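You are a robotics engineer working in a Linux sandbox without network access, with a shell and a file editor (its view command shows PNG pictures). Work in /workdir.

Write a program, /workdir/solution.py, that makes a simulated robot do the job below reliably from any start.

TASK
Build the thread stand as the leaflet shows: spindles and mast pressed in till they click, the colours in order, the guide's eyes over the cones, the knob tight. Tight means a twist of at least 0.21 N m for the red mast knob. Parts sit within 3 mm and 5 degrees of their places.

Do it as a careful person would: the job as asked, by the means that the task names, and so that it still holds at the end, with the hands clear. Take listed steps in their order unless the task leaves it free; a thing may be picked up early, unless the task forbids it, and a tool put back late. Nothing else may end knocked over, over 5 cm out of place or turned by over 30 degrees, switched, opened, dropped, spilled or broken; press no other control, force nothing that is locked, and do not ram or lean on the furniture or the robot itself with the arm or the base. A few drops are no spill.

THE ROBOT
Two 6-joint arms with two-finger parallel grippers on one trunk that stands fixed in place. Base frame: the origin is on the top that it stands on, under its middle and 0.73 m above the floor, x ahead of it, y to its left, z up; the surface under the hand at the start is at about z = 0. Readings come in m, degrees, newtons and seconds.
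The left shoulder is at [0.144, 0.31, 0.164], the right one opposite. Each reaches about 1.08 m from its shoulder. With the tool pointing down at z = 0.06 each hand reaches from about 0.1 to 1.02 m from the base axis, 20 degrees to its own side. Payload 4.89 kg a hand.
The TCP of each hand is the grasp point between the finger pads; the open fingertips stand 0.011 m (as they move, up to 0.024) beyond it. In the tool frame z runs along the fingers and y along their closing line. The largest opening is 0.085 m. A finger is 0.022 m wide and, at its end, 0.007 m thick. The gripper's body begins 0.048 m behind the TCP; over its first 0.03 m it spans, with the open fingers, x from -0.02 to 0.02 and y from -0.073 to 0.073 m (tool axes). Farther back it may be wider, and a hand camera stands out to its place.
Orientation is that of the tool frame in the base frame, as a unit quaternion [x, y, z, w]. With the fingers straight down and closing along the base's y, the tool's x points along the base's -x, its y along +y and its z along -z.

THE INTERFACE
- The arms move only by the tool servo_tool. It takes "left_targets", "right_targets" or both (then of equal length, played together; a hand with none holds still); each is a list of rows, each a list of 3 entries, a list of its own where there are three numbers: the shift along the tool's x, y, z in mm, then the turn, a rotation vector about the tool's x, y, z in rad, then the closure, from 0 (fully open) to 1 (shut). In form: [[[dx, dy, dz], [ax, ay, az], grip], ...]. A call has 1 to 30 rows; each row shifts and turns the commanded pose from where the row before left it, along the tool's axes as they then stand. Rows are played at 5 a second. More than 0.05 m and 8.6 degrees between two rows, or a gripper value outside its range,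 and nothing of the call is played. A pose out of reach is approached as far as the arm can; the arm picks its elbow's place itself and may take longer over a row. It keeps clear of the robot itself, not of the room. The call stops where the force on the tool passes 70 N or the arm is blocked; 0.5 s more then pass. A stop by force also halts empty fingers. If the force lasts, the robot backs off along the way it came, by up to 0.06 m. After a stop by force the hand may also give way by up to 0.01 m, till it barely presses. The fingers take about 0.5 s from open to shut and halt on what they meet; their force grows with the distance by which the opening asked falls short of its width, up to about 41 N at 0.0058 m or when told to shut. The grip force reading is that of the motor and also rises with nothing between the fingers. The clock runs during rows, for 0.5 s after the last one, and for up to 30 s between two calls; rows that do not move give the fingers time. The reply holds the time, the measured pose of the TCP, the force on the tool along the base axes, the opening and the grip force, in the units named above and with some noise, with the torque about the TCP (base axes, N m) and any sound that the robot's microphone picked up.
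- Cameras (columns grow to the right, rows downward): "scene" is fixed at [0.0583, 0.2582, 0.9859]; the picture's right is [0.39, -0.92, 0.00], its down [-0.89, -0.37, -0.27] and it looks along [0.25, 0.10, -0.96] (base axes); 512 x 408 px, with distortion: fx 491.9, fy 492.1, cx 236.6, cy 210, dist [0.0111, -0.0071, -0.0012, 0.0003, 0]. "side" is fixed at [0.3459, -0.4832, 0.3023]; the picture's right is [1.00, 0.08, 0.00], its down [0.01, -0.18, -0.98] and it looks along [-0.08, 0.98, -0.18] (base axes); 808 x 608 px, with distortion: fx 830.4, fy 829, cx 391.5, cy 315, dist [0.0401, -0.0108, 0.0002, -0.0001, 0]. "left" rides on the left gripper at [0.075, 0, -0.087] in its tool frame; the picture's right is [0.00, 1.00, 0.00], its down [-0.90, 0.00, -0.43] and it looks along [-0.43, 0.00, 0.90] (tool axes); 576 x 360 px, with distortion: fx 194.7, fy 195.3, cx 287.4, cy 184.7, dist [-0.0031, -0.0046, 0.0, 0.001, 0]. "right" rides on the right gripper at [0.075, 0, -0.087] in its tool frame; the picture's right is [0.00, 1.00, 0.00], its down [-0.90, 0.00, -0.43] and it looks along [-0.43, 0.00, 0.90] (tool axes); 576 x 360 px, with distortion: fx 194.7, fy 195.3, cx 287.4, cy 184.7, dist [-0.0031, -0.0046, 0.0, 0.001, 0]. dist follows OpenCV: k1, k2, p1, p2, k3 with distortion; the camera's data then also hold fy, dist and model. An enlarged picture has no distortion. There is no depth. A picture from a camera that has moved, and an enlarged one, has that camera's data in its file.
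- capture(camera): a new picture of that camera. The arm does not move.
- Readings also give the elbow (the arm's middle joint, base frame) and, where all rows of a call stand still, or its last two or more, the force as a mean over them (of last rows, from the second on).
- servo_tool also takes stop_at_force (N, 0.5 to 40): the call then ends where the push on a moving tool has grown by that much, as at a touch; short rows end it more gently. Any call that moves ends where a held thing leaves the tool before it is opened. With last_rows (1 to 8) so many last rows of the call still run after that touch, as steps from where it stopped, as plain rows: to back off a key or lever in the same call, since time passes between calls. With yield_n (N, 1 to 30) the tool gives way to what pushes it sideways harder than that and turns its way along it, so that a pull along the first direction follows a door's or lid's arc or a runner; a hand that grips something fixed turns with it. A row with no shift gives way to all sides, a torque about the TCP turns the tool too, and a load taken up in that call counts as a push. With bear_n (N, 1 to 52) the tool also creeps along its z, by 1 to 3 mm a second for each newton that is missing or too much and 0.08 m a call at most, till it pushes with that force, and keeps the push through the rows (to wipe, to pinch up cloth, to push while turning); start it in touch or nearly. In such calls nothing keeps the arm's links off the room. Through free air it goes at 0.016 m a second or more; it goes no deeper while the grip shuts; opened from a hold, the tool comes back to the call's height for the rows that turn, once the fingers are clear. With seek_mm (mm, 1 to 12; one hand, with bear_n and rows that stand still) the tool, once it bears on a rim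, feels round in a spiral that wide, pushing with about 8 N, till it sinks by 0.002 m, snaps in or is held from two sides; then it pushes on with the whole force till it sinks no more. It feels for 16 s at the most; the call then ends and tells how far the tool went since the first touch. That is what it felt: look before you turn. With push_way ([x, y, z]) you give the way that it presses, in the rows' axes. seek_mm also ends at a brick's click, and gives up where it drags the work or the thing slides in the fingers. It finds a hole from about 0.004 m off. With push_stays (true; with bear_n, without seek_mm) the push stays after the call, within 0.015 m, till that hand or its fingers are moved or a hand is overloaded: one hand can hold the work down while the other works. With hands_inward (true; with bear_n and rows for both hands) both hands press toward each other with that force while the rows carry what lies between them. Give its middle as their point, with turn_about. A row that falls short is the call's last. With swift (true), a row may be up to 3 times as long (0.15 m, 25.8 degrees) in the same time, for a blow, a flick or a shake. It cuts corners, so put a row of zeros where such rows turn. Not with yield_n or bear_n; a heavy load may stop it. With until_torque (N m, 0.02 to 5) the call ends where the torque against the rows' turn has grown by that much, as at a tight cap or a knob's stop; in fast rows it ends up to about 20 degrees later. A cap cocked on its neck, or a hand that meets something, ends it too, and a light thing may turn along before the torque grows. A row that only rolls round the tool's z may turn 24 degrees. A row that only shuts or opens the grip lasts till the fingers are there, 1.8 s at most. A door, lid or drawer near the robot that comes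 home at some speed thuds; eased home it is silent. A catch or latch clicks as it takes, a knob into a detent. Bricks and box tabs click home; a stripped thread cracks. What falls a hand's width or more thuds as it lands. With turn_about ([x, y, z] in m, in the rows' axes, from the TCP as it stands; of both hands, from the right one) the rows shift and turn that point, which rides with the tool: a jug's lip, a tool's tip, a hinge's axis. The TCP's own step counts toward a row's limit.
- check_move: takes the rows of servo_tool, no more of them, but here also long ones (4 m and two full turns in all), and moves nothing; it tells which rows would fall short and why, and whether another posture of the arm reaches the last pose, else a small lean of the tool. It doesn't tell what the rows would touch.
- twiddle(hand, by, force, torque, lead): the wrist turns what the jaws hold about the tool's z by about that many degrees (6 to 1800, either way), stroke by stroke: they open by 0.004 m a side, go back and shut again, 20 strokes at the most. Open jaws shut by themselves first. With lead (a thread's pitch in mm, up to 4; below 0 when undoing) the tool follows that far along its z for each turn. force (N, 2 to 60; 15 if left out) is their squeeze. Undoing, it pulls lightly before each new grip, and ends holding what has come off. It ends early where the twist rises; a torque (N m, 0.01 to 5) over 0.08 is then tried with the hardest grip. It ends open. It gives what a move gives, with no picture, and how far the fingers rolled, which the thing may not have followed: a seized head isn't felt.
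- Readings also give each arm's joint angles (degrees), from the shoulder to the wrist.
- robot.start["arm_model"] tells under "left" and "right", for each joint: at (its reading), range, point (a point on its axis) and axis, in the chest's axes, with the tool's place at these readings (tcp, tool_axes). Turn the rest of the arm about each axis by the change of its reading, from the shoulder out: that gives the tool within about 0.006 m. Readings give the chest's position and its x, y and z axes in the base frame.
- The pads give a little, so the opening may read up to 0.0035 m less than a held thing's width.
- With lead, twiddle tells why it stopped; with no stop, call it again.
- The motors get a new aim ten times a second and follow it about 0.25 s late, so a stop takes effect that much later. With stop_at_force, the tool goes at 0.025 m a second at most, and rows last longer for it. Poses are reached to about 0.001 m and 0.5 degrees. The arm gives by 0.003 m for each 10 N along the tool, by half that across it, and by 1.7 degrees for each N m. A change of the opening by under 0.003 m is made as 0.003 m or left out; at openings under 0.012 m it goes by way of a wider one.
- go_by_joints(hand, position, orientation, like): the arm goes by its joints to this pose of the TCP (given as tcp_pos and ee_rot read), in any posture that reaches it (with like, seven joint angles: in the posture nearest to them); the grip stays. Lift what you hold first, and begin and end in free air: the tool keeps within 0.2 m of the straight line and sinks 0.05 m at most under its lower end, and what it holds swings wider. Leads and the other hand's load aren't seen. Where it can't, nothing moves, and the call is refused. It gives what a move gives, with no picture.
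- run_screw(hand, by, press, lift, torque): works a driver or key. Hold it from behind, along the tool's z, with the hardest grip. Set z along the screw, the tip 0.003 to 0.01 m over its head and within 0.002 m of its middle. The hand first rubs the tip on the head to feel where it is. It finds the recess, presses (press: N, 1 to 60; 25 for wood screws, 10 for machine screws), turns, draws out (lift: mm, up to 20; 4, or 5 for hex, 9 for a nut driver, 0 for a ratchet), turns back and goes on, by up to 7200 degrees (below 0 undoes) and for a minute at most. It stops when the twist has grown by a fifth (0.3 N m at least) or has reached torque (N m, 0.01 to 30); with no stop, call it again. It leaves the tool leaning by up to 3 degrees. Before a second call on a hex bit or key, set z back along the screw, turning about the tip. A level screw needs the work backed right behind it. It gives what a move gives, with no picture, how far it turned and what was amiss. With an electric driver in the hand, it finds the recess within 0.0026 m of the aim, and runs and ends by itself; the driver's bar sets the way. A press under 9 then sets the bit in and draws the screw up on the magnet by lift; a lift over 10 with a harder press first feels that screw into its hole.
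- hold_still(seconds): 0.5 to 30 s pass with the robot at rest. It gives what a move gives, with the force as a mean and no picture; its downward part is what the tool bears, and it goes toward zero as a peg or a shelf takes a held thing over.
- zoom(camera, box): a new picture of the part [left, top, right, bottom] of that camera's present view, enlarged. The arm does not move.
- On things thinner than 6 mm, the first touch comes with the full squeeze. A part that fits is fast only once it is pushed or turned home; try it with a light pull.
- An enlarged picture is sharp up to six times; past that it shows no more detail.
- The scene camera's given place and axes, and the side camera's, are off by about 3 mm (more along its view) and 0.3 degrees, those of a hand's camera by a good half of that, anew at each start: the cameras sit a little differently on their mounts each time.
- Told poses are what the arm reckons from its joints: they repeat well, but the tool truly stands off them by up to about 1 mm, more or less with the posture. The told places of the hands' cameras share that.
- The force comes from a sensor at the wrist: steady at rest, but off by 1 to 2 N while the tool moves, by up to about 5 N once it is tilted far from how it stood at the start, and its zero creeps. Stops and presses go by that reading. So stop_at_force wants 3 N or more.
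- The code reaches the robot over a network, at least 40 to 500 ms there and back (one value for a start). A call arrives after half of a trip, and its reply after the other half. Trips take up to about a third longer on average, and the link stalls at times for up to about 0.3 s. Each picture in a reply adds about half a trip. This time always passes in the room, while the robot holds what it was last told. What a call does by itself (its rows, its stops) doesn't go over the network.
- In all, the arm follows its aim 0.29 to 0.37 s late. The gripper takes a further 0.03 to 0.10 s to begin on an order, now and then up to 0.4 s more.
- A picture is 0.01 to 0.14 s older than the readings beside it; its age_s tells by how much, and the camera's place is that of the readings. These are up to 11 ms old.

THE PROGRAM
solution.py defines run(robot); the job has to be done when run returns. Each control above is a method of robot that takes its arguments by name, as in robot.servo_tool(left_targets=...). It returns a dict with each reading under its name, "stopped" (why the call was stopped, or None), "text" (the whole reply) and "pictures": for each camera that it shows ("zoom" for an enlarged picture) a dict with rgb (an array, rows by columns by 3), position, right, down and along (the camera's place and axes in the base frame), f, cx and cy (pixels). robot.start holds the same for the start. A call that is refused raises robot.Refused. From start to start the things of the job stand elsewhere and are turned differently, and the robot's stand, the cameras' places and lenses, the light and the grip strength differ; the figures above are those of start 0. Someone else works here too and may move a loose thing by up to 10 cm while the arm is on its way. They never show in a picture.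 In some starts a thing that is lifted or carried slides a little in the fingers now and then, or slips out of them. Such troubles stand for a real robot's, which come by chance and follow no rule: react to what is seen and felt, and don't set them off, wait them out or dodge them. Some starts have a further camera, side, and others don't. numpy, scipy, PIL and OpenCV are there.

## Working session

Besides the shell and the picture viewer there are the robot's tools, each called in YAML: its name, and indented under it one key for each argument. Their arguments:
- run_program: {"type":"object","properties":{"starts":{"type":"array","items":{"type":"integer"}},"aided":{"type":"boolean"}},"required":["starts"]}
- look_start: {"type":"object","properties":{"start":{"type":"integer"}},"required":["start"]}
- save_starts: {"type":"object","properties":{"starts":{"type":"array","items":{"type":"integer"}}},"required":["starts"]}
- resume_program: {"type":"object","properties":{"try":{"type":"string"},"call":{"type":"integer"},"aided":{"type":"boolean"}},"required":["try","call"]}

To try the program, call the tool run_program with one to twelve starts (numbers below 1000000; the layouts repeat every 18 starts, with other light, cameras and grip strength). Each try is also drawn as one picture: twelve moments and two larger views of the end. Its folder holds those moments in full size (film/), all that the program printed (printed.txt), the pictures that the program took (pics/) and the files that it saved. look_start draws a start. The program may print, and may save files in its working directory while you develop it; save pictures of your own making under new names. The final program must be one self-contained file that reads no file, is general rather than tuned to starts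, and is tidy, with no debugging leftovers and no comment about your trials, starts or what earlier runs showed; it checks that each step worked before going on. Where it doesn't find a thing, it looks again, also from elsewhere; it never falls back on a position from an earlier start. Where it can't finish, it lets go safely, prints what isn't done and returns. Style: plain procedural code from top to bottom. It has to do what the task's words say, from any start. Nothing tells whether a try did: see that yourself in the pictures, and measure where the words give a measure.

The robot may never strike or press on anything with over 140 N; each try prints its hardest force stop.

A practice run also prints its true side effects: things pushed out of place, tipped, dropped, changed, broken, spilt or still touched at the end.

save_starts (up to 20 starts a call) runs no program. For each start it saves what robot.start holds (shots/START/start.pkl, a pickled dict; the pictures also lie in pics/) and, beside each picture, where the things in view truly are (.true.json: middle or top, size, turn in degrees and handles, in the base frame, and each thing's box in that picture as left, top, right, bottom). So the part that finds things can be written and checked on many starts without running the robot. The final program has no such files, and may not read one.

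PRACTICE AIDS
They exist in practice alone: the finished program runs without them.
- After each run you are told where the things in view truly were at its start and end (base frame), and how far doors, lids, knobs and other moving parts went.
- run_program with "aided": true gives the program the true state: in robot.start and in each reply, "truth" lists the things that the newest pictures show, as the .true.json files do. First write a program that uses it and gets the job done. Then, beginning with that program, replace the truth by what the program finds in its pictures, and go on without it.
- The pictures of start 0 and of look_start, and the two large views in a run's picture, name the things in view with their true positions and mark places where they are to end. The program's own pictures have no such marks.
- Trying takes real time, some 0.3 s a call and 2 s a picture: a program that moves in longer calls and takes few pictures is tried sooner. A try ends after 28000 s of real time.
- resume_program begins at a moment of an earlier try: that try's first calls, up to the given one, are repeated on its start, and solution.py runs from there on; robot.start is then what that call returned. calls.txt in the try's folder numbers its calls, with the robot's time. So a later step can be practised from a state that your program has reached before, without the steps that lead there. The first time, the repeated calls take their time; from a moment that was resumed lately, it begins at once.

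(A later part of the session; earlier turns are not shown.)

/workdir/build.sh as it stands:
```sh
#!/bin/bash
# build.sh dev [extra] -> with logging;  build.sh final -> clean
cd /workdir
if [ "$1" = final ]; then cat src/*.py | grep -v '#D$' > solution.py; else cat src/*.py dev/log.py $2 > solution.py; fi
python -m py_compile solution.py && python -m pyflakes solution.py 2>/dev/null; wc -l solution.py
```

```bash
cd /workdir && ./build.sh dev dev/x15.py && cat dev/d15.py && cat dev/log.py
```

```text
2326 solution.py
import sys,glob,re
for d in sorted(glob.glob(f'/workdir/runs/{sys.argv[1]}*')):
    out=[]; last=''
    for l in open(d+'/log.txt'):
        if 'TRUE steel' in l: last=re.sub(r'0\.|\s','',l.split('spindle')[1].split(']')[0])+']'+l.split()[-1]
        elif l.startswith('DROP'): out.append('\n  D'+l[13]); 
        elif l.startswith('== step') and out and 'D' in out[-1]: out.append(last)
        elif l.startswith('  way'): w=re.search(r'(left|right) tilt (-?\d+)',l); out.append(w[1][0].upper()+w[2]+'x'*('False' in l))
        elif l.startswith('!!') and 'dropped' not in l: out.append(l[3:60].strip().replace('trouble the ','!')+(last if 'GAVE' in l else ''))
        elif 'heard: snap' in l: out.append('*')
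        elif 'leant on' in l: out.append('LEANT')
    print(d[-11:],'\n'.join(x[:230] for x in ' '.join(out).split('\n')))


# ---- dev logging
import pickle, time
DEV = dict(n=0, truth={}, snaps=[], t0=time.time())
def show(T): return f"({T[0,3]*1e3:.1f},{T[1,3]*1e3:.1f},{T[2,3]*1e3:.1f}) y{yaw_of(T)/DEG:.1f} l{lean_of(T)/DEG:.1f}"
def log(*a):
    with open('log.txt', 'a') as f: print(*a, file=f)
def log_truth(truth):
    if isinstance(truth, dict): truth = sum([v if isinstance(v, list) else v['things'] for v in truth.values()], [])
    if truth: DEV['last'] = truth
    for t in truth or []:
        seen = DEV['truth'].setdefault(t['name'], [])
        key = np.r_[t['centre'], t.get('tilt', 0) * 5e-4]
        if not any(np.abs(key - k).max() < 0.0025 for k in seen):
            seen.append(key)
            if DEV['n'] > 16: log('      TRUE', t['name'], t['centre'], t['yaw'], t.get('tilt'))
def log_call(control, arguments, reply):
    DEV['n'] += 1
    log_truth(reply.get('truth'))
    if control in ('capture', 'zoom'): return
    if control == 'check_move':
        if 'fall short' in reply['text']: log('    check_move:', reply['text'][:300].replace('\n', ' '))
        return
    h = arguments.get('hand') or next((k.split('_')[0] for k in arguments if k.endswith('_targets')), 'left')
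    extra = [l[:110] for l in reply['text'].split('\n') if not l.startswith(('t:', 'left_', 'right_', 'chest', 'left joints', 'right joints', 'truth'))]
    extra = [l.split(';')[0].replace('the force on the tool changed by as much as was asked', 'FORCE') for l in extra]
    opts = {k: v for k, v in arguments.items() if not k.endswith('_targets') and k not in ('push_way', 'hand')}
    log(f"    #{DEV['n']} t{reply['t']:.0f} {h[0]} n{len(arguments.get(h + '_targets', []))}", opts or '', np.round(np.array(reply[h + '_tcp_pos']) * 1e3, 1).tolist(),
        'F', reply[h + '_ft_force'], f"w{reply[h + '_width'] * 1e3:.1f}", extra or '')
def snap(what, name, view, T0, T, share, sights):
    d = twist_between(T0, T) / np.repeat([MM, DEG], 3)
    log(f"  {what} #{DEV['n']} {name} a{share:.2f} s{sights:.2f} {show(T)} d{np.round(d, 1).tolist()}")
    slim = {k: v for k, v in view.items() if k not in ('gx', 'gy', 'image', 'mask')}
    slim['mask'] = cv2.imencode('.png', view['mask'])[1]
    with open('snaps.pkl', 'ab') as f:
        pickle.dump(dict(n=DEV['n'], what=what, name=name, view=slim, T0=T0, T=T, things={k: dict(v) for k, v in THINGS.items()}, room=dict(ROOM), mounts=dict(MOUNTS),
                         held={k: dict(v) for k, v in STATE['held'].items()}, opening=dict(STATE['opening']), arm=STATE['arm'],
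                         reading={k: v for k, v in STATE['reading'].items() if k not in ('pictures', 'truth')}), f)
KINDWORD = dict(spindle='steel spindle', holder='black cone holder', cone='thread cone', mast='square mast', guide='white thread guide', knob='red mast knob')
MIDDLE = dict(spindle=(0, 0, .045), holder=(0, 0, .018), cone=(0, 0, .054), mast=(0, 0, .114), guide=(0, -.0295, .009), knob=(0, 0, .01))
def log_held(hand):
    load = STATE['held'][hand]; k = kind_of(load['name']); T = tool_pose(hand) @ load['grip']; c = apply(T, MIDDLE[k])
    ts = [t for t in DEV.get('last', []) if KINDWORD[k] in t['name']]
    if ts:
        t = min(ts, key=lambda t: np.linalg.norm(t['centre'] - c))
        log('      HELD', load['name'], 'true-believed', np.round((t['centre'] - c) * 1e3).tolist(), 'tilt true', t.get('tilt'), f'believed {lean_of(T)/DEG:.1f}')
def dev_begin(robot):
    log_truth(robot.start.get('truth'))
def slim_view(v):
    v = {k: x for k, x in v.items() if k not in ('gx', 'gy')}; v['image'] = v['image'].clip(0, 255).astype('u1'); return v
def log_fallen(name, certainty, T, found, views, close, spot):
    mid = lambda A: f"{np.round(apply(A, MIDDLE[kind_of(name)]) * 1e3).tolist()} l{lean_of(A) / DEG:.0f}"
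    log('  fallen', name, f'{certainty:.2f}', mid(T), '->', *[f'{c:.2f} {mid(A)}' for c, A in found[:1]])
    with open('fallen.pkl', 'ab') as f:
        pickle.dump(dict(name=name, T=T, spot=spot, views=[slim_view(v) for v in views], close=[slim_view(v) for v in close], things={k: dict(v) for k, v in THINGS.items()},
                         room=dict(ROOM), mounts=dict(MOUNTS), arm=STATE['arm'], truth=DEV.get('last')), f)
```

run_program:
  starts: [75,83,77,79]
  aided: true

```text
start 75: the program ran to its end; ended at 1127 s after 789 calls; force stops 0; side effects: ts spindle3 was dropped, not set down; ts spindle1 was dropped, not set down; picture: runs/034_start75/film.png
truly, at the start (base frame, m): thread stand base middle [0.273, 0.35, 0.021], turned 76.0 degrees; black cone holder middle [0.164, 0.177, 0.018], turned 70.0 degrees; pink thread cone middle [0.442, 0.207, 0.054], turned -60.0 degrees; black cone holder middle [0.353, 0.183, 0.018], turned -99.0 degrees; cream thread cone middle [0.261, 0.151, 0.054], turned -134.0 degrees; black cone holder middle [0.468, 0.088, 0.018], turned -178.0 degrees; teal thread cone middle [0.052, 0.152, 0.054], turned 117.0 degrees; white thread guide middle [0.451, 0.391, 0.009], turned -95.0 degrees; steel spindle middle [0.255, 0.558, 0.055], turned -94.0 degrees; steel spindle middle [0.305, 0.555, 0.055], turned -94.0 degrees; steel spindle middle [0.354, 0.551, 0.055], turned -94.0 degrees; square mast middle [0.407, 0.547, 0.124], turned -94.0 degrees; red mast knob middle [0.407, 0.625, 0.01], turned 83.0 degrees; spindle block middle [0.33, 0.553, 0.017], turned -94.0 degrees; red drum middle [0.425, -0.05, 0.026], turned -90.0 degrees; blue tape roll middle [0.29, -0.05, 0.024], turned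 -90.0 degrees
truly, at the end (base frame, m): thread stand base middle [0.273, 0.35, 0.021], turned 76.0 degrees; black cone holder middle [0.164, 0.177, 0.018], turned 70.0 degrees; pink thread cone middle [0.442, 0.207, 0.054], turned -60.0 degrees; black cone holder middle [0.353, 0.183, 0.018], turned -99.0 degrees; cream thread cone middle [0.261, 0.151, 0.054], turned -134.0 degrees; black cone holder middle [0.468, 0.088, 0.018], turned -178.0 degrees; teal thread cone middle [0.052, 0.152, 0.054], turned 117.0 degrees; white thread guide middle [0.451, 0.391, 0.009], turned -95.0 degrees; steel spindle middle [0.293, 0.368, 0.061], turned -131.0 degrees; steel spindle middle [0.069, 0.303, 0.005], turned -16.0 degrees; steel spindle middle [0.28, 0.279, 0.061], turned -145.0 degrees; square mast middle [0.407, 0.547, 0.124], turned -94.0 degrees; red mast knob middle [0.407, 0.625, 0.01], turned 83.0 degrees; blue tape roll middle [0.29, -0.05, 0.024], turned -90.0 degrees

start 83: the program ran to its end; ended at 542 s after 311 calls; force stops 0; side effects: none; picture: runs/034_start83/film.png
truly, at the start (base frame, m): thread stand base middle [0.311, 0.257, 0.021], turned -95.0 degrees; black cone holder middle [0.149, 0.26, 0.018], turned -108.0 degrees; pink thread cone middle [0.482, -0.018, 0.054], turned -138.0 degrees; black cone holder middle [0.126, 0.152, 0.018], turned 175.0 degrees; cream thread cone middle [0.188, 0.076, 0.054], turned 81.0 degrees; black cone holder middle [0.451, 0.084, 0.018], turned -105.0 degrees; teal thread cone middle [0.325, 0.047, 0.054], turned 128.0 degrees; white thread guide middle [0.458, 0.268, 0.009], turned -87.0 degrees; steel spindle middle [0.291, 0.46, 0.055], turned -100.0 degrees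; steel spindle middle [0.34, 0.451, 0.055], turned -100.0 degrees; steel spindle middle [0.39, 0.442, 0.055], turned -100.0 degrees; square mast middle [0.442, 0.432, 0.124], turned -100.0 degrees; red mast knob middle [0.457, 0.543, 0.01], turned -69.0 degrees; spindle block middle [0.365, 0.446, 0.017], turned -100.0 degrees; red drum middle [0.425, -0.15, 0.026], turned -90.0 degrees; thread stand leaflet middle [0.627, 0.265, 0.133], turned -91.0 degrees
truly, at the end (base frame, m): thread stand base middle [0.311, 0.257, 0.021], turned -95.0 degrees; black cone holder middle [0.149, 0.26, 0.018], turned -108.0 degrees; pink thread cone middle [0.482, -0.018, 0.054], turned -138.0 degrees; black cone holder middle [0.126, 0.152, 0.018], turned 175.0 degrees; cream thread cone middle [0.188, 0.076, 0.054], turned 81.0 degrees; black cone holder middle [0.451, 0.084, 0.018], turned -105.0 degrees; teal thread cone middle [0.325, 0.047, 0.054], turned 128.0 degrees; white thread guide middle [0.461, 0.263, 0.009], turned -90.0 degrees; steel spindle middle [0.291, 0.387, 0.045], turned 20.0 degrees; steel spindle middle [0.309, 0.343, 0.061], turned 34.0 degrees; steel spindle middle [0.304, 0.28, 0.021], turned -137.0 degrees; square mast middle [0.442, 0.432, 0.124], turned -100.0 degrees; red mast knob middle [0.457, 0.543, 0.01], turned -69.0 degrees; spindle block middle [0.365, 0.446, 0.017], turned -100.0 degrees

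start 77: the program ran to its end; ended at 1280 s after 775 calls; force stops 0; side effects: ts spindle1 was dropped, not set down; ts spindle3 was dropped, not set down; ts spindle2 was dropped, not set down; picture: runs/034_start77/film.png
truly, at the start (base frame, m): thread stand base middle [0.267, 0.289, 0.021], turned 172.0 degrees; black cone holder middle [0.359, 0.035, 0.018], turned -85.0 degrees; pink thread cone middle [0.471, 0.024, 0.054], turned 143.0 degrees; black cone holder middle [0.095, 0.163, 0.018], turned -135.0 degrees; cream thread cone middle [0.289, 0.134, 0.054], turned 66.0 degrees; black cone holder middle [0.451, 0.12, 0.018], turned -142.0 degrees; teal thread cone middle [0.161, 0.018, 0.054], turned 138.0 degrees; white thread guide middle [0.453, 0.26, 0.009], turned -79.0 degrees; steel spindle middle [0.248, 0.49, 0.055], turned -117.0 degrees; steel spindle middle [0.293, 0.468, 0.055], turned -117.0 degrees; steel spindle middle [0.337, 0.446, 0.055], turned -117.0 degrees; square mast middle [0.385, 0.422, 0.124], turned -117.0 degrees; red mast knob middle [0.486, 0.489, 0.01], turned 174.0 degrees; spindle block middle [0.315, 0.457, 0.017], turned -117.0 degrees; thread stand leaflet middle [0.626, 0.245, 0.133], turned -91.0 degrees; red drum middle [0.425, -0.15, 0.026], turned -90.0 degrees
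truly, at the end (base frame, m): thread stand base middle [0.267, 0.289, 0.021], turned 172.0 degrees; black cone holder middle [0.359, 0.035, 0.018], turned -85.0 degrees; pink thread cone middle [0.471, 0.024, 0.054], turned 143.0 degrees; black cone holder middle [0.095, 0.163, 0.018], turned -135.0 degrees; cream thread cone middle [0.289, 0.134, 0.054], turned 66.0 degrees; black cone holder middle [0.451, 0.12, 0.018], turned -142.0 degrees; teal thread cone middle [0.161, 0.018, 0.054], turned 138.0 degrees; white thread guide middle [0.453, 0.26, 0.009], turned -79.0 degrees; steel spindle middle [0.185, 0.339, 0.021], turned 151.0 degrees; steel spindle middle [0.205, 0.11, 0.005], turned 21.0 degrees; steel spindle middle [0.329, 0.382, 0.031], turned 9.0 degrees; square mast middle [0.385, 0.422, 0.124], turned -117.0 degrees; red mast knob middle [0.486, 0.489, 0.01], turned 174.0 degrees; spindle block middle [0.315, 0.457, 0.017], turned -117.0 degrees

start 79: the program ran to its end; ended at 697 s after 582 calls; force stops 0; side effects: none; picture: runs/034_start79/film.png
truly, at the start (base frame, m): thread stand base middle [0.234, 0.232, 0.021], turned 9.0 degrees; black cone holder middle [0.253, 0.074, 0.018], turned -124.0 degrees; pink thread cone middle [0.494, -0.035, 0.054], turned -159.0 degrees; black cone holder middle [0.356, 0.02, 0.018], turned 173.0 degrees; cream thread cone middle [0.28, -0.038, 0.054], turned 89.0 degrees; black cone holder middle [0.454, 0.124, 0.018], turned -109.0 degrees; teal thread cone middle [0.068, 0.082, 0.054], turned 76.0 degrees; white thread guide middle [0.435, 0.282, 0.009], turned -96.0 degrees; steel spindle middle [0.235, 0.48, 0.055], turned -95.0 degrees; steel spindle middle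 [0.285, 0.475, 0.055], turned -95.0 degrees; steel spindle middle [0.335, 0.471, 0.055], turned -95.0 degrees; square mast middle [0.387, 0.466, 0.124], turned -95.0 degrees; red mast knob middle [0.29, 0.382, 0.01], turned -148.0 degrees; spindle block middle [0.31, 0.473, 0.017], turned -95.0 degrees; red drum middle [0.425, -0.15, 0.026], turned -90.0 degrees; thread stand leaflet middle [0.631, 0.288, 0.133], turned -90.0 degrees
truly, at the end (base frame, m): thread stand base middle [0.234, 0.232, 0.021], turned 9.0 degrees; black cone holder middle [0.253, 0.074, 0.018], turned -124.0 degrees; pink thread cone middle [0.494, -0.035, 0.054], turned -159.0 degrees; black cone holder middle [0.356, 0.02, 0.018], turned 173.0 degrees; cream thread cone middle [0.28, -0.038, 0.054], turned 89.0 degrees; black cone holder middle [0.454, 0.124, 0.018], turned -109.0 degrees; teal thread cone middle [0.068, 0.082, 0.054], turned 76.0 degrees; white thread guide middle [0.435, 0.282, 0.009], turned -96.0 degrees; steel spindle middle [0.171, 0.197, 0.061], turned -72.0 degrees; steel spindle middle [0.238, 0.208, 0.061], turned -102.0 degrees; steel spindle middle [0.305, 0.219, 0.061], turned 120.0 degrees; square mast middle [0.387, 0.466, 0.124], turned -95.0 degrees; red mast knob middle [0.29, 0.382, 0.01], turned -148.0 degrees; spindle block middle [0.31, 0.473, 0.017], turned -95.0 degrees
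```

```bash
cd /workdir && python dev/d15.py 034; for s in 75 83 77; do echo == $s; tail -5 runs/034_start$s/log.txt | cut -c1-250; done
```

```text
034_start75 L15 L15 
  D3 [288,3,061]2 L0 
  D3 [321,43,061]2 L0 
  D3 [304,366,061]1 L0 * L0 
  D2 [307,546,079]1 L0 
  D2 [324,475,014]102 R115 R115 R60x R60x R60x R60x R90 R60 !fingers did not close on the spindle 2 as the L60 !fingers did not close on the spindle 2 as the L60 !fingers did not close on the spindle 2 as the L60 !fingers did not 
  D1 [266,499,045]0 L15 
  D1 [293,367,061]2 L65 !fingers did not close on the spindle 1 as the R90 !fingers did not close on the spindle 1 as the GAVE UP there is no way to move the spindle 1[069,303,005]90
034_start77 L15 L15 
  D3 GAVE UP the spindle 3 is nowhere to be seen[329,378,03]78 L0 
  D2 [29,339,021]90 L90 !fingers met something on the way to the spind R90 R90 !fingers met something on the way to the spind R90 !fingers met something on the way to the spind L90 !fingers met something on the way to the spind R1
  D1 [212,35,061]5 R0 
  D1 [232,411,045]0 R15 
  D1 [185,338,021]90 GAVE UP there is no way to move the spindle 1[185,338,021]90
034_start79 L15 L15 
  D3 [326,399,045]0 L0 
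  D3 [317,311,045]0 L0 
  D3 [309,238,061]1 L0 * L0 
  D2 [258,318,045]0 L15 
  D2 [278,449,079]0 L15 
  D2 [271,399,045]0 L15 * L15 
  D1 [212,371,045]0 R0 R0 
  D1 [206,36,046]0 R0 
  D1 [214,377,045]0 R0 *
034_start83 L15 L15 
  D3 [362,379,045]0 L0 
  D3 !guide is not where it was L115 L60 
  D3 [304,28,021]90 GAVE UP there is no way to move the spindle 3[304,28,021]90 L0 
  D2 [308,341,061]2 GAVE UP there is no way to move the spindle 2[308,341,061]2 L0 
  D1 [291,387,045]1 GAVE UP there is no way to move the spindle 1[291,387,045]1
== 75
  fallen spindle 1 0.70 [67.0, 302.0, 5.0] l90 -> 0.68 [70.0, 302.0, 5.0] l90
== step spindle 1
!! GAVE UP there is no way to move the spindle 1
    #788 t1125 l n5  [164.4, 33.6, 640.4] F [0.2, 0.1, 0.2] w28.1 
    #789 t1127 r n7  [66.8, 164.0, 339.4] F [0.9, -0.2, -1.2] w28.1 
== 83
  fallen spindle 1 0.89 [307.0, 285.0, 21.0] l90 -> 0.88 [305.0, 279.0, 21.0] l90
== step spindle 1
!! GAVE UP there is no way to move the spindle 1
    #310 t540 l n6  [226.5, 328.3, 295.8] F [0.5, -0.4, 0.5] w29.6 
    #311 t542 r n4  [357.7, -122.9, 540.1] F [-0.3, -0.4, -0.7] w85.2 
== 77
  fallen spindle 1 0.72 [184.0, 338.0, 21.0] l90 -> 0.88 [184.0, 338.0, 21.0] l90
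== step spindle 1
!! GAVE UP there is no way to move the spindle 1
    #774 t1278 l n4  [155.7, 62.2, 639.0] F [0.0, 0.1, 0.3] w27.9 
    #775 t1280 r n4  [184.9, 324.7, 266.2] F [0.6, 0.1, -0.9] w29.6 
```

```bash
cd /workdir && python dev/d15.py 033 | head -70
```

```text
033_start72 L15 L15 
  D3 [294,416,045]0 L15 
  D3 [295,4,045]0 L15 
  D3 [301,356,021]90 L60 * L15 
  D2 [307,29,062]180 L15 
  D2 [238,395,061]1 L15 
  D2 [239,376,061]0 L15 * L30 
  D1 [194,37,021]90 R115 R115 R45 
  D1 [176,39,177]176 GAVE UP there is no way to move the spindle 1[176,39,177]176
033_start75 L15 L15 
  D3 [286,299,061]1 L0 
  D3 [315,532,039]90 GAVE UP there is no way to move the spindle 3[315,532,039]90 L0 
  D2 [309,489,045]0 L0 
  D2 [312,459,045]1 L0 
  D2 [265,577,039]90 L90 L60 * L0 
  D1 [338,391,021]90 R90 R90 R60 
  D1 [277,408,021]90 R90 !left arm did not get through (stopped in row !left arm did not get through (stopped in row !left arm did not get through (stopped in row !left arm did not get through (stopped in row !left arm did not get
  D1 [274,445,061]2 R15 *
033_start76 L15 L15 
  D3 [327,288,061]2 L0 
  D3 [286,205,061]0 L0 
  D3 [369,391,045]0 L0 * L0 
  D2 [384,322,005]90 L90 R60 R60 
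  D2 [291,296,061]2 R0 
  D2 [343,292,021]90 R115 R60 * R15 
  D1 [287,384,045]0 R0 
  D1 [176,326,005]90 R65 R45 
  D1 [281,322,062]179 *
033_start79 L15 L15 
  D3 [327,399,045]0 L0 
  D3 [316,311,045]1 L0 
  D3 [317,324,045]0 L0 * L0 
  D2 [267,373,045]1 L15 
  D2 [264,347,046]0 L15 
  D2 [279,279,021]90 L60 * L15 
  D1 [204,34,045]0 R0 R0 
  D1 [197,313,045]1 R0 
  D1 [22,412,045]0 R15 *
033_start83 L15 L15 
  D3 [361,379,045]0 L0 
  D3 [399,367,005]90 R60 R60 
  D3 [301,235,061]178 R0 * R15 
  D2 [397,397,005]90 GAVE UP there is no way to move the spindle 2[397,397,005]90 R15 
  D1 [293,351,061]1 R0 
  D1 [293,351,061]1 R0 
  D1 [293,351,061]1 R0 *
```

```bash
cd /workdir && cat src/80_handling.py
```

```text
# ---------------------------------------------------------------- taking a part

def reach_for(hand, name, grip):
    """Brings the open fingers around a part, looking at it on the way."""
    planned = THINGS[name]["T"]

    def target():
        return spun_like(THINGS[name]["T"], planned, 1 if GRIPS[kind_of(name)]["same"] < 90 else 360) @ grip

    STATE["opening"][hand] = open_for(name)
    travel(hand, ready_pose(hand, name, target()))
    look_around(hand)
    if distance(tool_pose(hand), backed(name, target())) > 0.015:
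        confirm(hand, name)
        slide(hand, backed(name, target()))
    confirm(hand, name)
    if distance(THINGS[name]["T"], planned) > 0.007:
        raise Trouble(f"the {name} has moved")
    settle(hand, backed(name, target()))
    if slide(hand, target(), 0.005, stop_at_force=5)["stopped"]:
        STATE["mishaps"].append((name, hand, target()))
        settle(hand, backed(name, tool_pose(hand), 0.01))
        raise Trouble(f"the fingers met something on the way to the {name}")
    settle(hand, target())
    if lies(planned):      # the fingers feel their way down past its middle, and leave room to swing forward as they shut
        spare = fingertip(width_of(name)) - fingertip(open_for(name)) + 1.3 * MM
        slide(hand, shifted(target(), -Z * (REACH_DOWN + spare)), 0.001, stop_at_force=3)
        slide(hand, shifted(tool_pose(hand), Z * spare))


def give_up_grip(hand, name, reason):
    STATE["held"].pop(hand, None)
    set_fingers(hand, open_for(name))
    STATE["mishaps"].append((name, hand, tool_pose(hand)))
    settle(hand, backed(name, tool_pose(hand)))
    lose(name)
    raise Trouble(reason)


def pick(hand, name, grip):
    """Takes a part and lifts it free."""
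    reach_for(hand, name, grip)
    width = width_of(name)
    reply = set_fingers(hand, 0)
    STATE["opening"][hand] = reply[hand + "_width"]
    if reply["stopped"] or abs(reply[hand + "_width"] - width) > 4 * MM:
        give_up_grip(hand, name, f"the fingers did not close on the {name} as they should")
    inside = inverse(tool_pose(hand)) @ THINGS[name]["T"]
    inside[1, 3] -= apply(inside, pinch_point(name))[1]
    STATE["held"][hand] = dict(name=name, grip=inside, taken=inside, width=width)
    note(name, THINGS[name]["T"])
    if slide(hand, shifted(tool_pose(hand), Z * LIFT), 0.01)["stopped"]:
        give_up_grip(hand, name, f"the {name} does not come free")


def pinch_point(name):
    return Z * (GRIPS[kind_of(name)]["floor"] + 8) * MM


def measure_grip(hand):
    """Finds how the part sits in the fingers: as it did, or slid and swung between the pads."""
    load, tool = STATE["held"][hand], tool_pose(hand)
    name, T = load["name"], tool @ load["taken"]
    if lies(T):
        return
    view = take_close(hand, corners_of(moved(shape_of(name), T)), 0.02)
    options = dict(axes=np.stack([np.cross(tool[:3, 1], T[:3, 2]), tool[:3, 1], T[:3, 2]], 1), pivot=pinch_point(name))
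    sway = 0.15 if kind_of(name) == "spindle" else 1      # a spindle's mirroring shaft shows little of its lean
    twirl = 8 if name == "knob" else 0.1                  # the pads turn the knob till its lobes suit them
    share, sights, found = best_fit(name, [T], view, (1.5, 0.5, 1, 0.1, sway, twirl), **options)
    snap("grip", name, view, T, found, share, sights)  #D
    pinch, steps = pose(apply(T, pinch_point(name)), tool[:3, :3]), np.arange(-6, 7) * int(sway)
    downs = np.arange(-9, GRIPS[kind_of(name)]["top"] - GRIPS[kind_of(name)]["floor"] - 2, 2)
    guesses = [shifted(pinch @ pose(X * aside * MM, turn(Y, swing * DEG)) @ inverse(pinch) @ T, -Z * down * MM)
               for aside, swing, down in product(set(steps[::2] * 1.5), set(steps * 3), downs)]
    guesses = likeliest(shape_of(name), guesses, view, 8)
    slid = best_fit(name, guesses, view, (4 * sway, 0.5, 4, 0.1, 4 * sway, twirl), **options)
    snap("slid", name, view, T, slid[2], *slid[:2])  #D
    if slid[0] > max(share + 0.12, 0.65):
        share, sights, found = slid
        load["taken"] = inverse(tool) @ found
        log("  accept", np.round(twist_between(T, found) / np.repeat([MM, DEG], 3)).astype(int).tolist())  #D
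    if share > 0.45:
        load["grip"] = inverse(tool) @ found
    log_held(hand)  #D


def likeliest(s, guesses, view, count):
    """The guesses at a shape's pose whose edges fall most nearly on edges of the picture."""
    T = guesses[len(guesses) // 2]
    points, tangents = edges_of(moved(s, T), view["camera"][:3, 3])
    shown = ~hidden(points, view["camera"][:3, 3], moved(s, T)["solids"])
    points, tangents = apply(inverse(T), points[shown]), tangents[shown] @ T[:3, :3]
    slope = ((view["gx"] + 1j * view["gy"]) ** 2).sum(2)
    slope /= np.abs(slope) + 6 * view["grain"] ** 2
    field = cv2.GaussianBlur(np.dstack([slope.real, slope.imag]), (0, 0), 0.8 * MM * view["f"] / distance(T, view["camera"]))

    def score(A):
        pixels, normals, _ = edge_pixels(view, apply(A, points), tangents @ A[:3, :3].T)
        return (sample(field, pixels[:, None])[:, 0] @ [1, 1j] * (normals @ [1, -1j]) ** 2).real.mean()

    return sorted(guesses, key=score, reverse=True)[:count]


# ---------------------------------------------------------------- setting a part into its seat

SEATED = (1.5, 1.5, 1, 1, 1, 2)


def carry_over(hand, seat):
    """Takes the held part to above a seat; returns the seat as spun to suit the arm, or None if there is no way."""
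    load = STATE["held"][hand]
    name, grip, rise = load["name"], inverse(load["grip"]), seat["depth"] + HOVER
    scene, options = setting(hand, alone=True), []
    for extra in range(0, 360, GRIPS[kind_of(name)]["same"]):
        T = seat_pose(seat) @ spin(extra) @ grip
        cost = grip_cost(scene, name, shifted(T, Z * REACH_DOWN * lies(seat["T"])), rise)
        if cost < np.inf and (name != "knob" or not seat["on"] or lean_of(T) > 174 * DEG):
            options.append((cost + roll_cost(hand, T, joints(hand)), extra, T))
    for _, extra, T in sorted(options, key=lambda option: option[0])[:6]:
        make_way(hand, [T, shifted(T, Z * rise)])
        paths = [path_to(setting(hand), tool_pose(hand), shifted(T, Z * rise)), straight(hand, shifted(T, Z * rise), T)]
        if paths[0] is not None and in_reach(hand, paths):
            follow(hand, paths[0], shifted(T, Z * rise))
            return dict(seat, T=seat["T"] @ spin(extra))
    return None


def tool_over(hand, seat, height):
    """The tool's pose that holds its part at this height over a seat."""
    return shifted(seat_pose(seat), Z * height) @ inverse(STATE["held"][hand]["grip"])


def height_over(hand, seat):
    return (tool_pose(hand) @ STATE["held"][hand]["grip"] - seat_pose(seat))[2, 3]


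def lower(hand, seat, force):
    """Lowers the held part till it meets this force, slowly at the rim and at the bottom; tells whether it did."""
    heights = [height_over(hand, seat)]
    while len(heights) < 2 or heights[-1] > -4 * MM:
        heights.append(heights[-1] - (2 if min(abs(heights[-1] - seat["depth"]), heights[-1]) < 8 * MM else 5) * MM)
    reply = play(hand, [shifted(aimed(hand), Z * (height - heights[0])) for height in heights[1:]], stop_at_force=force)
    log("  lowered to", round(height_over(hand, seat) / MM, 1))  #D
    return bool(reply["stopped"])


def push_down(hand, force, shifts):
    """Presses straight down with a steady force while the tool goes through these shifts."""
    play(hand, [shifted(aimed(hand), shift) for shift in shifts], bear_n=force, push_way=(-tool_pose(hand)[2, :3]).tolist())


def force_on(hand):
    return np.array(STATE["reading"][hand + "_ft_force"])


def feel_for_hole(hand, seat, radius):
    """Rubs the held part round in a small spiral, pressing lightly, till it sinks or is held from the side."""
    first, rest, out = height_over(hand, seat), force_on(hand), np.sqrt(np.linspace(0, 1, 61))
    spiral = radius * out[:, None] * np.stack([np.cos(8 * np.pi * out), np.sin(8 * np.pi * out), 0 * out], 1)
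    for steps in np.diff(np.vstack([spiral, spiral[-1] / 2, spiral[0]]), axis=0).reshape(-1, 2, 3):
        push_down(hand, 4, np.cumsum(steps, 0))
        if height_over(hand, seat) < first - 2 * MM or np.linalg.norm((force_on(hand) - rest)[:2]) > 7:
            break
    log("  felt to", round(height_over(hand, seat) / MM, 1))  #D


def sight_mast(hand):
    """Looks past the held part at the mast's tip, which tells its place better than the base far below does."""
    here, T = tool_pose(hand), THINGS["base"]["T"]
    for aside in (0.03, -0.03):
        if room_along(setting(hand), here, here @ pose(Y * aside)) > 0.004:
            settle(hand, here @ pose(Y * aside))
            break
    whole = assembly("base")
    tip = (whole["points"][:, 2] > 0.17) & (np.linalg.norm(whole["points"][:, :2] - [0, MAST_Y * MM], axis=1) < 0.02)
    tip = shape(whole["points"][tip], whole["tangents"][tip], solids=whole["solids"])
    view, around = take_close(hand, apply(T, tip["points"])), solids_around(*family("base"))
    found = fit(tip, T, [view], (2, 2, 0.3, 0.01, 0.01, 0.01), (2, 1.2, 0.8, 0.6), around)
    share, sights = agreement(tip, found, [view], around)
    snap("tip", "base", view, T, found, share, sights)  #D
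    if share > 0.6 and sights > 0.4:
        note("base", found)


def insert(hand, seat):
    """Lines the held part up with a seat by sight and lowers it to the bottom."""
    name = STATE["held"][hand]["name"]
    look_around(hand)
    measure_grip(hand)
    if seat["on"]:
        confirm(hand, seat["on"])
        if name in ("guide", "knob"):
            sight_mast(hand)
            settle(hand, tool_over(hand, seat, seat["depth"] + HOVER))
        settle(hand, tool_over(hand, seat, seat["depth"] + 6 * MM))
        if name not in ("guide", "knob"):
            confirm(hand, seat["on"])
        measure_grip(hand)
    settle(hand, tool_over(hand, seat, seat["depth"] + 3 * MM))
    touched, entered = lower(hand, seat, 4), max(seat["depth"] / 3, 3 * MM)
    for force, radius in ((8, 2.6 * MM), (14, 4.5 * MM)) if touched and seat["on"] else ():
        if height_over(hand, seat) > entered:
            feel_for_hole(hand, seat, radius)
        if height_over(hand, seat) > 3.5 * MM:
            lower(hand, seat, force)
    if not touched or (seat["on"] and height_over(hand, seat) > entered):
        settle(hand, shifted(tool_pose(hand), Z * (seat["depth"] + HOVER - height_over(hand, seat))))
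        raise Trouble(f"the {name} did not go in")


def let_go(hand, seat):
    """Opens the fingers, draws them back and checks that the part is in its seat."""
    name = STATE["held"].pop(hand)["name"]
    set_fingers(hand, open_for(name))
    note(name, seat_pose(seat), seat["on"])
    settle(hand, backed(name, tool_pose(hand), 0.01))
    if seat["on"]:
        confirm(hand, seat["on"])
    T = locate(hand, name, seat_pose(seat), SEATED if seat["on"] else STANDING)
    amiss = T is None or seat["on"] and distance(T, seat_pose(seat)) > 3.5 * MM
    if amiss and not (seat["on"] == "base" and clicked()):
        lose(name)
        raise Trouble(f"the {name} does not sit where it was put")
    if not seat["on"]:
        note(name, T)


def move(name, seat):
    """Takes a part, unless a hand has it already, and lowers it into a seat; returns the seat as spun, or None."""
    if not hand_with(name):
        way = choose_way(name, seat)
        while way and way[0] not in STATE["calibrated"]:
            calibrate_closely(way[0])
            way = choose_way(name, seat)
        if way is None:
            return None
        pick(way[0], name, way[1])
        measure_grip(way[0])
    spun = carry_over(hand_with(name), seat)
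    if spun:
        insert(hand_with(name), spun)
    return spun


def foreseen(steps, work):
    """What work() gives in the room as it will be after these steps."""
    now = dict(THINGS)
    for names, seat in steps:
        for name in [name for name in names if THINGS[name]["on"] != "base"][:1]:
            THINGS[name] = dict(T=seat_pose(seat), on="base", lost=False)
    result = work()
    THINGS.update(now)
    return result


def has_grip(name, seat):
    """Whether one grip has room both where a part is and at a seat."""
    return bool(next(ways_to_carry(name, THINGS[name]["T"], seat), None))


def leads_on(name, seat, then, steps):
    """Whether, after these steps, a part can be taken from a seat to the seat then; some have to stand up first."""
    if name in ("knob", "guide") and lies(seat["T"]):
        then = table_seat(levelled(seat["T"]))
    return foreseen([*steps, ([name], seat)], lambda: has_grip(name, then))


def relay_seats(name, then, steps=()):
    """Yields some free places that lead on to the seat then; a part is turned by a quarter at most on the way there."""
    T, held = THINGS[name]["T"], hand_with(name)
    if held or has_grip(name, table_seat(T)):
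        for laid in [False] * int(not upturned(T)) + [True] * int(lies(T)):
            seats = (seat for seat in free_seats(name, laid) if not then or leads_on(name, seat, then, steps))
            yield from islice(seats, 40) if held else islice((seat for seat in seats if has_grip(name, seat)), 8)


def can_bring(name, seat):
    """Whether there is a grip that takes a part to a seat; one that lies may be set down another way round first."""
    return has_grip(name, seat) or lies(THINGS[name]["T"]) and bool(next(relay_seats(name, seat), None))


def set_aside(name, then=None, steps=()):
    """Sets a part down in a free place."""
    spun = next(filter(None, (move(name, seat) for seat in relay_seats(name, then, steps))), None)
    if spun is None:
        if not hand_with(name) and lies(THINGS[name]["T"]):      # it may have been seen wrongly
            lose(name)
        raise Trouble(f"there is no way to move the {name}")
    let_go(hand_with(name), spun)


def bring(name, seat):
    """Lowers a part into its seat, by way of free places where one grip does not serve both ends."""
    for relays_left in (2, 1, 0):
        spun = move(name, seat)
        if spun:
            return spun
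        if relays_left:
            set_aside(name, seat)
    raise Trouble(f"there is no way to bring the {name} to its seat")
```

```bash
cd /workdir && grep -n "fingers met\|did not close" runs/034_start7[57]/log.txt | cut -c1-160
```

```text
runs/034_start75/log.txt:480:!! trouble the fingers did not close on the spindle 2 as they should
runs/034_start75/log.txt:525:!! trouble the fingers did not close on the spindle 2 as they should
runs/034_start75/log.txt:576:!! trouble the fingers did not close on the spindle 2 as they should
runs/034_start75/log.txt:627:!! trouble the fingers did not close on the spindle 2 as they should
runs/034_start75/log.txt:674:!! trouble the fingers did not close on the spindle 2 as they should
runs/034_start75/log.txt:720:!! trouble the fingers did not close on the spindle 2 as they should
runs/034_start75/log.txt:908:!! trouble the fingers did not close on the spindle 1 as they should
runs/034_start75/log.txt:962:!! trouble the fingers did not close on the spindle 1 as they should
runs/034_start77/log.txt:347:!! trouble the fingers met something on the way to the spindle 2
runs/034_start77/log.txt:370:!! trouble the fingers met something on the way to the spindle 2
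runs/034_start77/log.txt:383:!! trouble the fingers met something on the way to the spindle 2
runs/034_start77/log.txt:399:!! trouble the fingers met something on the way to the spindle 2
runs/034_start77/log.txt:507:!! trouble the fingers did not close on the spindle 2 as they should
runs/034_start77/log.txt:605:!! trouble the fingers did not close on the spindle 2 as they should
runs/034_start77/log.txt:698:!! trouble the fingers did not close on the spindle 2 as they should
```

```bash
cd /workdir && sed -n '462,481p;508,526p;890,909p;945,963p' runs/034_start75/log.txt | cut -c1-210; echo; sed -n '335,348p;360,371p;490,508p;590,606p' runs/034_start77/log.txt | cut -c1-210
```

```text
  around cream cone 0.93 1.00 0.5
  around teal cone 0.97 0.87 0.8
  around holder 3 0.85 1.00 0.4
  around spindle 2 1.13 1.00 1.2
  locate #332 spindle 2 a0.80 s1.00 (144.4,327.6,4.9) y-14.2 l90.0 d[-2.0, -0.9, -0.0, -0.0, 0.0, 1.1]
    #333 t524 r n4  [136.7, 220.0, 75.5] F [1.8, -1.0, -0.6] w27.6 
  locate #334 spindle 2 a1.33 s1.00 (142.9,328.8,4.7) y-14.1 l90.0 d[-1.5, 1.2, -0.2, 0.0, -0.0, 0.1]
    #335 t525 r n1  [135.2, 221.1, 75.3] F [1.9, -0.8, -1.0] w27.6 
    #336 t528 r n11 {'stop_at_force': 5} [130.2, 249.7, 31.1] F [2.1, -1.4, -0.7] w27.6 
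    #337 t529 r n1  [130.1, 249.5, 30.9] F [2.1, -1.0, -0.8] w27.6 
    #338 t531 r n8 {'stop_at_force': 3} [130.1, 249.5, 30.1] F [2.3, -0.8, -0.5] w27.6 ['stopped in row 4 (right hand): FORCE']
    #339 t532 r n1  [130.3, 249.7, 32.1] F [2.0, -0.9, -0.8] w27.6 
      TRUE steel spindle [0.13, 0.285, 0.005] -15.0 90
    #340 t533 r n1  [130.7, 249.5, 34.3] F [2.1, -2.1, 4.0] w0.0 
      TRUE steel spindle [0.114, 0.29, 0.005] 165.0 90
    #341 t535 r n1  [130.8, 249.5, 34.4] F [1.6, -0.5, -1.3] w28.1 
    #342 t536 r n3  [135.2, 220.4, 76.9] F [1.3, -0.1, -2.0] w28.1 
    #343 t537 r n1  [136.2, 220.6, 79.7] F [1.3, -0.7, -1.5] w28.1 
!! trouble the fingers did not close on the spindle 2 as they should
    #345 t540 l n6  [138.1, 130.1, 639.8] F [0.4, -0.3, -0.8] w29.7 
  way spindle 2 left tilt 60 [True, True, True, True]
    #371 t596 l n17  [122.1, 182.9, 142.4] F [0.6, -0.9, 0.0] w29.7 
  around cream cone 0.91 0.95 0.3
  around teal cone 0.83 0.22 2.8
  around holder 3 0.92 0.55 0.2
  around spindle 2 1.17 1.00 0.2
  locate #373 spindle 2 a1.21 s1.00 (125.4,332.7,5.0) y-15.0 l90.1 d[1.5, -1.1, -0.1, -0.0, 0.0, -0.1]
    #374 t599 l n4  [116.1, 225.1, 76.1] F [0.2, -0.9, 0.2] w29.7 
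  locate #375 spindle 2 a1.11 s1.00 (125.1,333.1,5.0) y-15.0 l90.1 d[-0.3, 0.4, 0.1, -0.0, 0.0, 0.0]
    #376 t602 l n11 {'stop_at_force': 5} [111.5, 254.7, 30.5] F [0.9, -0.8, 0.1] w29.7 
    #377 t603 l n1  [111.5, 254.6, 30.6] F [1.1, -0.8, 0.2] w29.7 
    #378 t604 l n7 {'stop_at_force': 3} [111.5, 254.6, 30.0] F [0.4, -0.7, 0.5] w29.7 ['stopped in row 3 (left hand): FORCE']
    #379 t605 l n1  [111.6, 254.3, 32.0] F [0.9, -0.7, 0.1] w29.7 
    #380 t606 l n1  [112.1, 253.3, 34.5] F [1.0, -2.2, 7.8] w0.0 
    #381 t608 l n1  [112.1, 253.3, 34.7] F [0.5, -0.4, -0.3] w28.1 
    #382 t609 l n3  [115.7, 224.7, 77.3] F [0.5, -0.9, -0.3] w28.1 
    #383 t610 l n1  [117.0, 223.9, 79.9] F [1.1, -0.9, -0.3] w28.1 
!! trouble the fingers did not close on the spindle 2 as they should
    #385 t613 l n7  [126.0, 251.3, 225.1] F [0.3, -0.4, -0.4] w28.1 
  around cream cone 0.91 0.71 0.7
  around teal cone 0.79 0.31 3.4
  around holder 3 0.93 0.71 0.5
  around spindle 1 1.34 1.00 2.7
  locate #692 spindle 1 a1.11 s1.00 (108.5,338.0,4.8) y-15.1 l90.1 d[-0.9, 0.4, -0.2, 0.0, -0.0, 1.0]
  locate #693 spindle 1 a1.12 s1.00 (108.5,338.0,4.6) y-15.1 l90.1 d[-0.0, 0.1, -0.2, 0.0, -0.0, 0.0]
    #694 t992 l n4  [101.2, 234.6, 78.0] F [0.8, -0.6, 0.5] w29.7 
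  locate #695 spindle 1 a1.11 s1.00 (108.4,337.8,4.7) y-15.8 l90.1 d[-0.1, -0.3, 0.2, -0.0, 0.0, -0.7]
    #696 t993 l n1  [100.5, 235.3, 77.8] F [1.1, -0.6, 0.3] w29.7 
    #697 t996 l n11 {'stop_at_force': 5} [94.1, 260.7, 30.2] F [0.8, -0.7, 1.3] w29.7 
    #698 t997 l n7 {'stop_at_force': 3} [94.2, 260.6, 30.2] F [1.0, -1.2, 0.9] w29.7 ['stopped in row 3 (left hand): FORCE']
    #699 t998 l n1  [94.4, 260.3, 31.8] F [0.6, -0.7, 0.1] w29.7 
    #700 t1000 l n1  [94.2, 259.3, 34.2] F [0.4, -2.0, 7.9] w0.0 
      TRUE steel spindle [0.084, 0.298, 0.005] 163.0 90
    #701 t1001 l n1  [94.2, 259.3, 34.5] F [0.7, -0.5, -0.1] w28.1 
    #702 t1003 l n3  [100.0, 235.0, 80.1] F [0.8, -0.4, -0.5] w28.1 
    #703 t1004 l n1  [100.0, 233.7, 80.5] F [0.6, -0.6, -0.7] w28.1 
    #704 t1005 l n1  [100.2, 233.7, 82.3] F [1.0, -0.6, -0.6] w28.1 
!! trouble the fingers did not close on the spindle 1 as they should
    #706 t1007 l n6  [108.1, 256.0, 226.5] F [0.5, -1.0, -0.2] w28.1 
  around cream cone 0.87 0.29 0.7
  around teal cone 0.81 0.47 0.7
  around holder 3 0.92 1.00 0.5
  around spindle 1 1.09 1.00 2.1
  locate #739 spindle 1 a1.03 s1.00 (97.0,341.8,5.1) y-15.7 l90.0 d[-0.7, 0.6, -0.0, 0.0, -0.0, 0.4]
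    #740 t1058 r n4  [98.0, 270.1, 81.0] F [1.1, 0.5, 0.2] w28.1 
  locate #741 spindle 1 a1.06 s1.00 (96.9,342.0,5.1) y-15.9 l90.0 d[-0.1, 0.2, -0.0, -0.0, 0.0, -0.3]
    #742 t1059 r n1  [98.2, 270.1, 81.0] F [1.1, 0.6, 0.3] w28.1 
    #743 t1062 r n11 {'stop_at_force': 5} [84.9, 274.1, 28.2] F [0.8, 0.6, -0.3] w28.1 
    #744 t1063 r n1  [84.9, 274.0, 28.4] F [0.9, 1.0, -0.2] w28.1 
    #745 t1064 r n7 {'stop_at_force': 3} [85.0, 274.1, 27.8] F [0.9, 1.1, 0.3] w28.1 ['stopped in row 3 (right hand): FORCE']
    #746 t1065 r n1  [85.0, 273.9, 30.0] F [0.8, 1.0, -0.4] w28.1 
    #747 t1066 r n1  [85.2, 274.3, 32.0] F [0.1, 0.3, 4.7] w0.0 
      TRUE steel spindle [0.069, 0.303, 0.005] -16.0 90
    #748 t1068 r n1  [85.2, 274.2, 32.0] F [0.6, 1.5, -0.6] w28.1 
    #749 t1070 r n3  [97.5, 270.3, 82.7] F [0.4, 1.1, -1.1] w28.1 
    #750 t1070 r n1  [98.9, 270.6, 83.6] F [0.6, 1.2, -0.4] w28.1 
!! trouble the fingers did not close on the spindle 1 as they should
    #752 t1076 r n19  [167.3, 300.6, 225.1] F [0.7, 0.5, -1.1] w28.1 

  way spindle 2 left tilt 90 [True, True, True, True]
    #303 t592 l n4  [315.5, 334.2, 155.2] F [0.3, 0.4, 0.5] w27.5 
  around base 0.90 0.97 0.6
  around rack 0.87 0.68 0.8
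  around guide 0.79 0.46 0.8
  around spindle 2 1.13 1.00 2.4
  locate #305 spindle 2 a1.06 s1.00 (334.2,328.7,21.3) y-104.9 l90.1 d[0.4, 0.0, -0.0, -0.0, -0.0, 0.2]
    #306 t594 l n3  [315.9, 334.1, 99.8] F [1.1, 0.5, 0.4] w27.5 
  locate #307 spindle 2 a1.13 s1.00 (334.3,328.5,21.2) y-105.0 l90.1 d[0.0, -0.2, -0.1, -0.0, -0.0, -0.1]
    #308 t596 l n1  [315.9, 334.1, 100.0] F [0.5, 0.4, 0.4] w27.5 
    #309 t598 l n11 {'stop_at_force': 5} [316.3, 333.6, 52.7] F [0.4, 0.5, 0.7] w27.5 ['stopped in row 11 (left hand): FORCE']
    #310 t600 l n4  [315.5, 333.6, 117.0] F [0.2, 0.1, -0.2] w27.5 
!! trouble the fingers met something on the way to the spindle 2
== step spindle 2
  around base 0.97 0.97 0.7
  around rack 0.92 0.68 2.1
  around guide 0.86 0.44 1.2
  around spindle 2 1.01 1.00 1.0
  locate #325 spindle 2 a1.01 s1.00 (334.0,330.1,21.2) y-105.1 l90.1 d[-0.3, 1.6, -0.0, -0.0, -0.0, -0.1]
    #326 t633 r n3  [315.3, 334.5, 99.2] F [0.7, 0.0, -0.3] w27.9 
  locate #327 spindle 2 a1.03 s1.00 (334.0,330.1,21.4) y-105.2 l90.1 d[0.0, -0.0, 0.2, -0.0, -0.0, -0.1]
    #328 t634 r n1  [315.7, 335.1, 100.4] F [1.1, 0.0, 0.1] w27.9 
    #329 t637 r n11 {'stop_at_force': 5} [315.3, 335.7, 52.9] F [0.8, 0.1, 0.8] w27.9 ['stopped in row 11 (right hand): FORCE']
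    #330 t639 r n4  [315.0, 335.3, 116.7] F [1.1, 0.5, 0.1] w27.9 
!! trouble the fingers met something on the way to the spindle 2
== step spindle 2
  around teal cone 0.90 1.00 1.3
  around holder 1 0.88 0.84 1.3
  around holder 2 0.86 1.00 1.2
  around spindle 2 0.96 1.00 1.5
  locate #413 spindle 2 a1.17 s1.00 (187.9,153.3,5.2) y22.4 l90.0 d[-0.2, 0.4, 0.0, 0.0, 0.0, 0.1]
    #414 t821 r n4  [246.1, 62.5, 76.5] F [0.7, 0.7, 0.3] w27.5 
  locate #415 spindle 2 a1.28 s1.00 (187.9,153.2,5.2) y22.4 l90.0 d[-0.0, -0.0, 0.0, 0.0, 0.0, 0.0]
    #416 t822 r n1  [246.3, 62.3, 76.3] F [0.7, 0.4, 0.4] w27.5 
    #417 t825 r n11 {'stop_at_force': 5} [225.0, 82.3, 31.4] F [0.6, 0.3, 0.2] w27.5 
    #418 t826 r n1  [225.1, 82.2, 31.4] F [0.7, 0.1, 0.3] w27.5 
    #419 t828 r n8 {'stop_at_force': 3} [225.3, 82.1, 30.1] F [0.9, 0.8, 0.6] w27.5 ['stopped in row 4 (right hand): FORCE']
    #420 t829 r n1  [224.9, 82.5, 31.7] F [1.4, 0.9, -0.1] w27.5 
    #421 t830 r n1  [226.0, 82.2, 34.4] F [1.6, -0.8, 6.6] w0.0 
      TRUE steel spindle [0.199, 0.109, 0.005] -158.0 90
    #422 t832 r n1  [226.0, 82.2, 34.5] F [0.6, 0.1, -0.1] w27.9 
    #423 t833 r n3  [246.1, 62.2, 76.8] F [0.2, 0.5, -0.8] w27.9 
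    #424 t834 r n1  [247.3, 61.7, 80.0] F [0.1, 0.5, -0.6] w27.9 
!! trouble the fingers did not close on the spindle 2 as they should
    #426 t837 l n9  [357.2, 123.0, 639.6] F [0.0, 0.0, -0.2] w27.5 
  locate #484 spindle 2 a1.32 s1.00 (211.4,192.2,5.0) y-7.9 l90.1 d[-0.5, 2.0, 0.1, 0.0, -0.0, -0.3]
  locate #485 spindle 2 a1.33 s1.00 (211.4,192.1,5.1) y-7.9 l90.1 d[-0.0, -0.1, 0.1, 0.0, -0.0, 0.0]
    #486 t928 l n5  [214.8, 83.6, 75.2] F [0.1, -0.2, -0.1] w27.5 
  locate #487 spindle 2 a1.33 s1.00 (211.6,191.8,5.3) y-7.9 l90.1 d[0.2, -0.3, 0.2, 0.0, -0.0, 0.0]
    #488 t929 l n1  [214.7, 83.7, 75.4] F [0.2, -0.4, 0.2] w27.5 
    #489 t930 l n1  [216.0, 83.6, 76.5] F [-0.2, -0.4, -0.3] w27.5 
    #490 t933 l n11 {'stop_at_force': 5} [208.2, 112.1, 31.6] F [-0.3, -0.2, 0.0] w27.5 
    #491 t934 l n1  [208.2, 112.0, 31.8] F [-0.1, -0.5, 0.1] w27.5 
    #492 t936 l n8 {'stop_at_force': 3} [208.2, 111.5, 30.5] F [0.2, -0.7, 0.2] w27.5 ['stopped in row 3 (left hand): FORCE']
    #493 t936 l n1  [207.8, 111.5, 32.7] F [-0.1, -0.1, -0.4] w27.5 
    #494 t938 l n1  [208.7, 110.6, 34.7] F [0.5, -1.9, 6.9] w0.0 
      TRUE steel spindle [0.196, 0.147, 0.005] -8.0 90
    #495 t939 l n1  [208.8, 110.6, 34.9] F [-0.2, -0.3, -0.2] w27.9 
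    #496 t941 l n3  [216.1, 83.8, 78.2] F [-0.2, -0.3, -0.9] w27.9 
    #497 t942 l n1  [217.8, 82.1, 80.2] F [0.1, -0.6, -0.4] w27.9 
!! trouble the fingers did not close on the spindle 2 as they should
  locate #499 base a0.81 s0.46 (267.8,291.7,0.9) y172.1 l0.1 d[1.3, 3.1, 0.9, 0.1, 0.0, 0.2]
```

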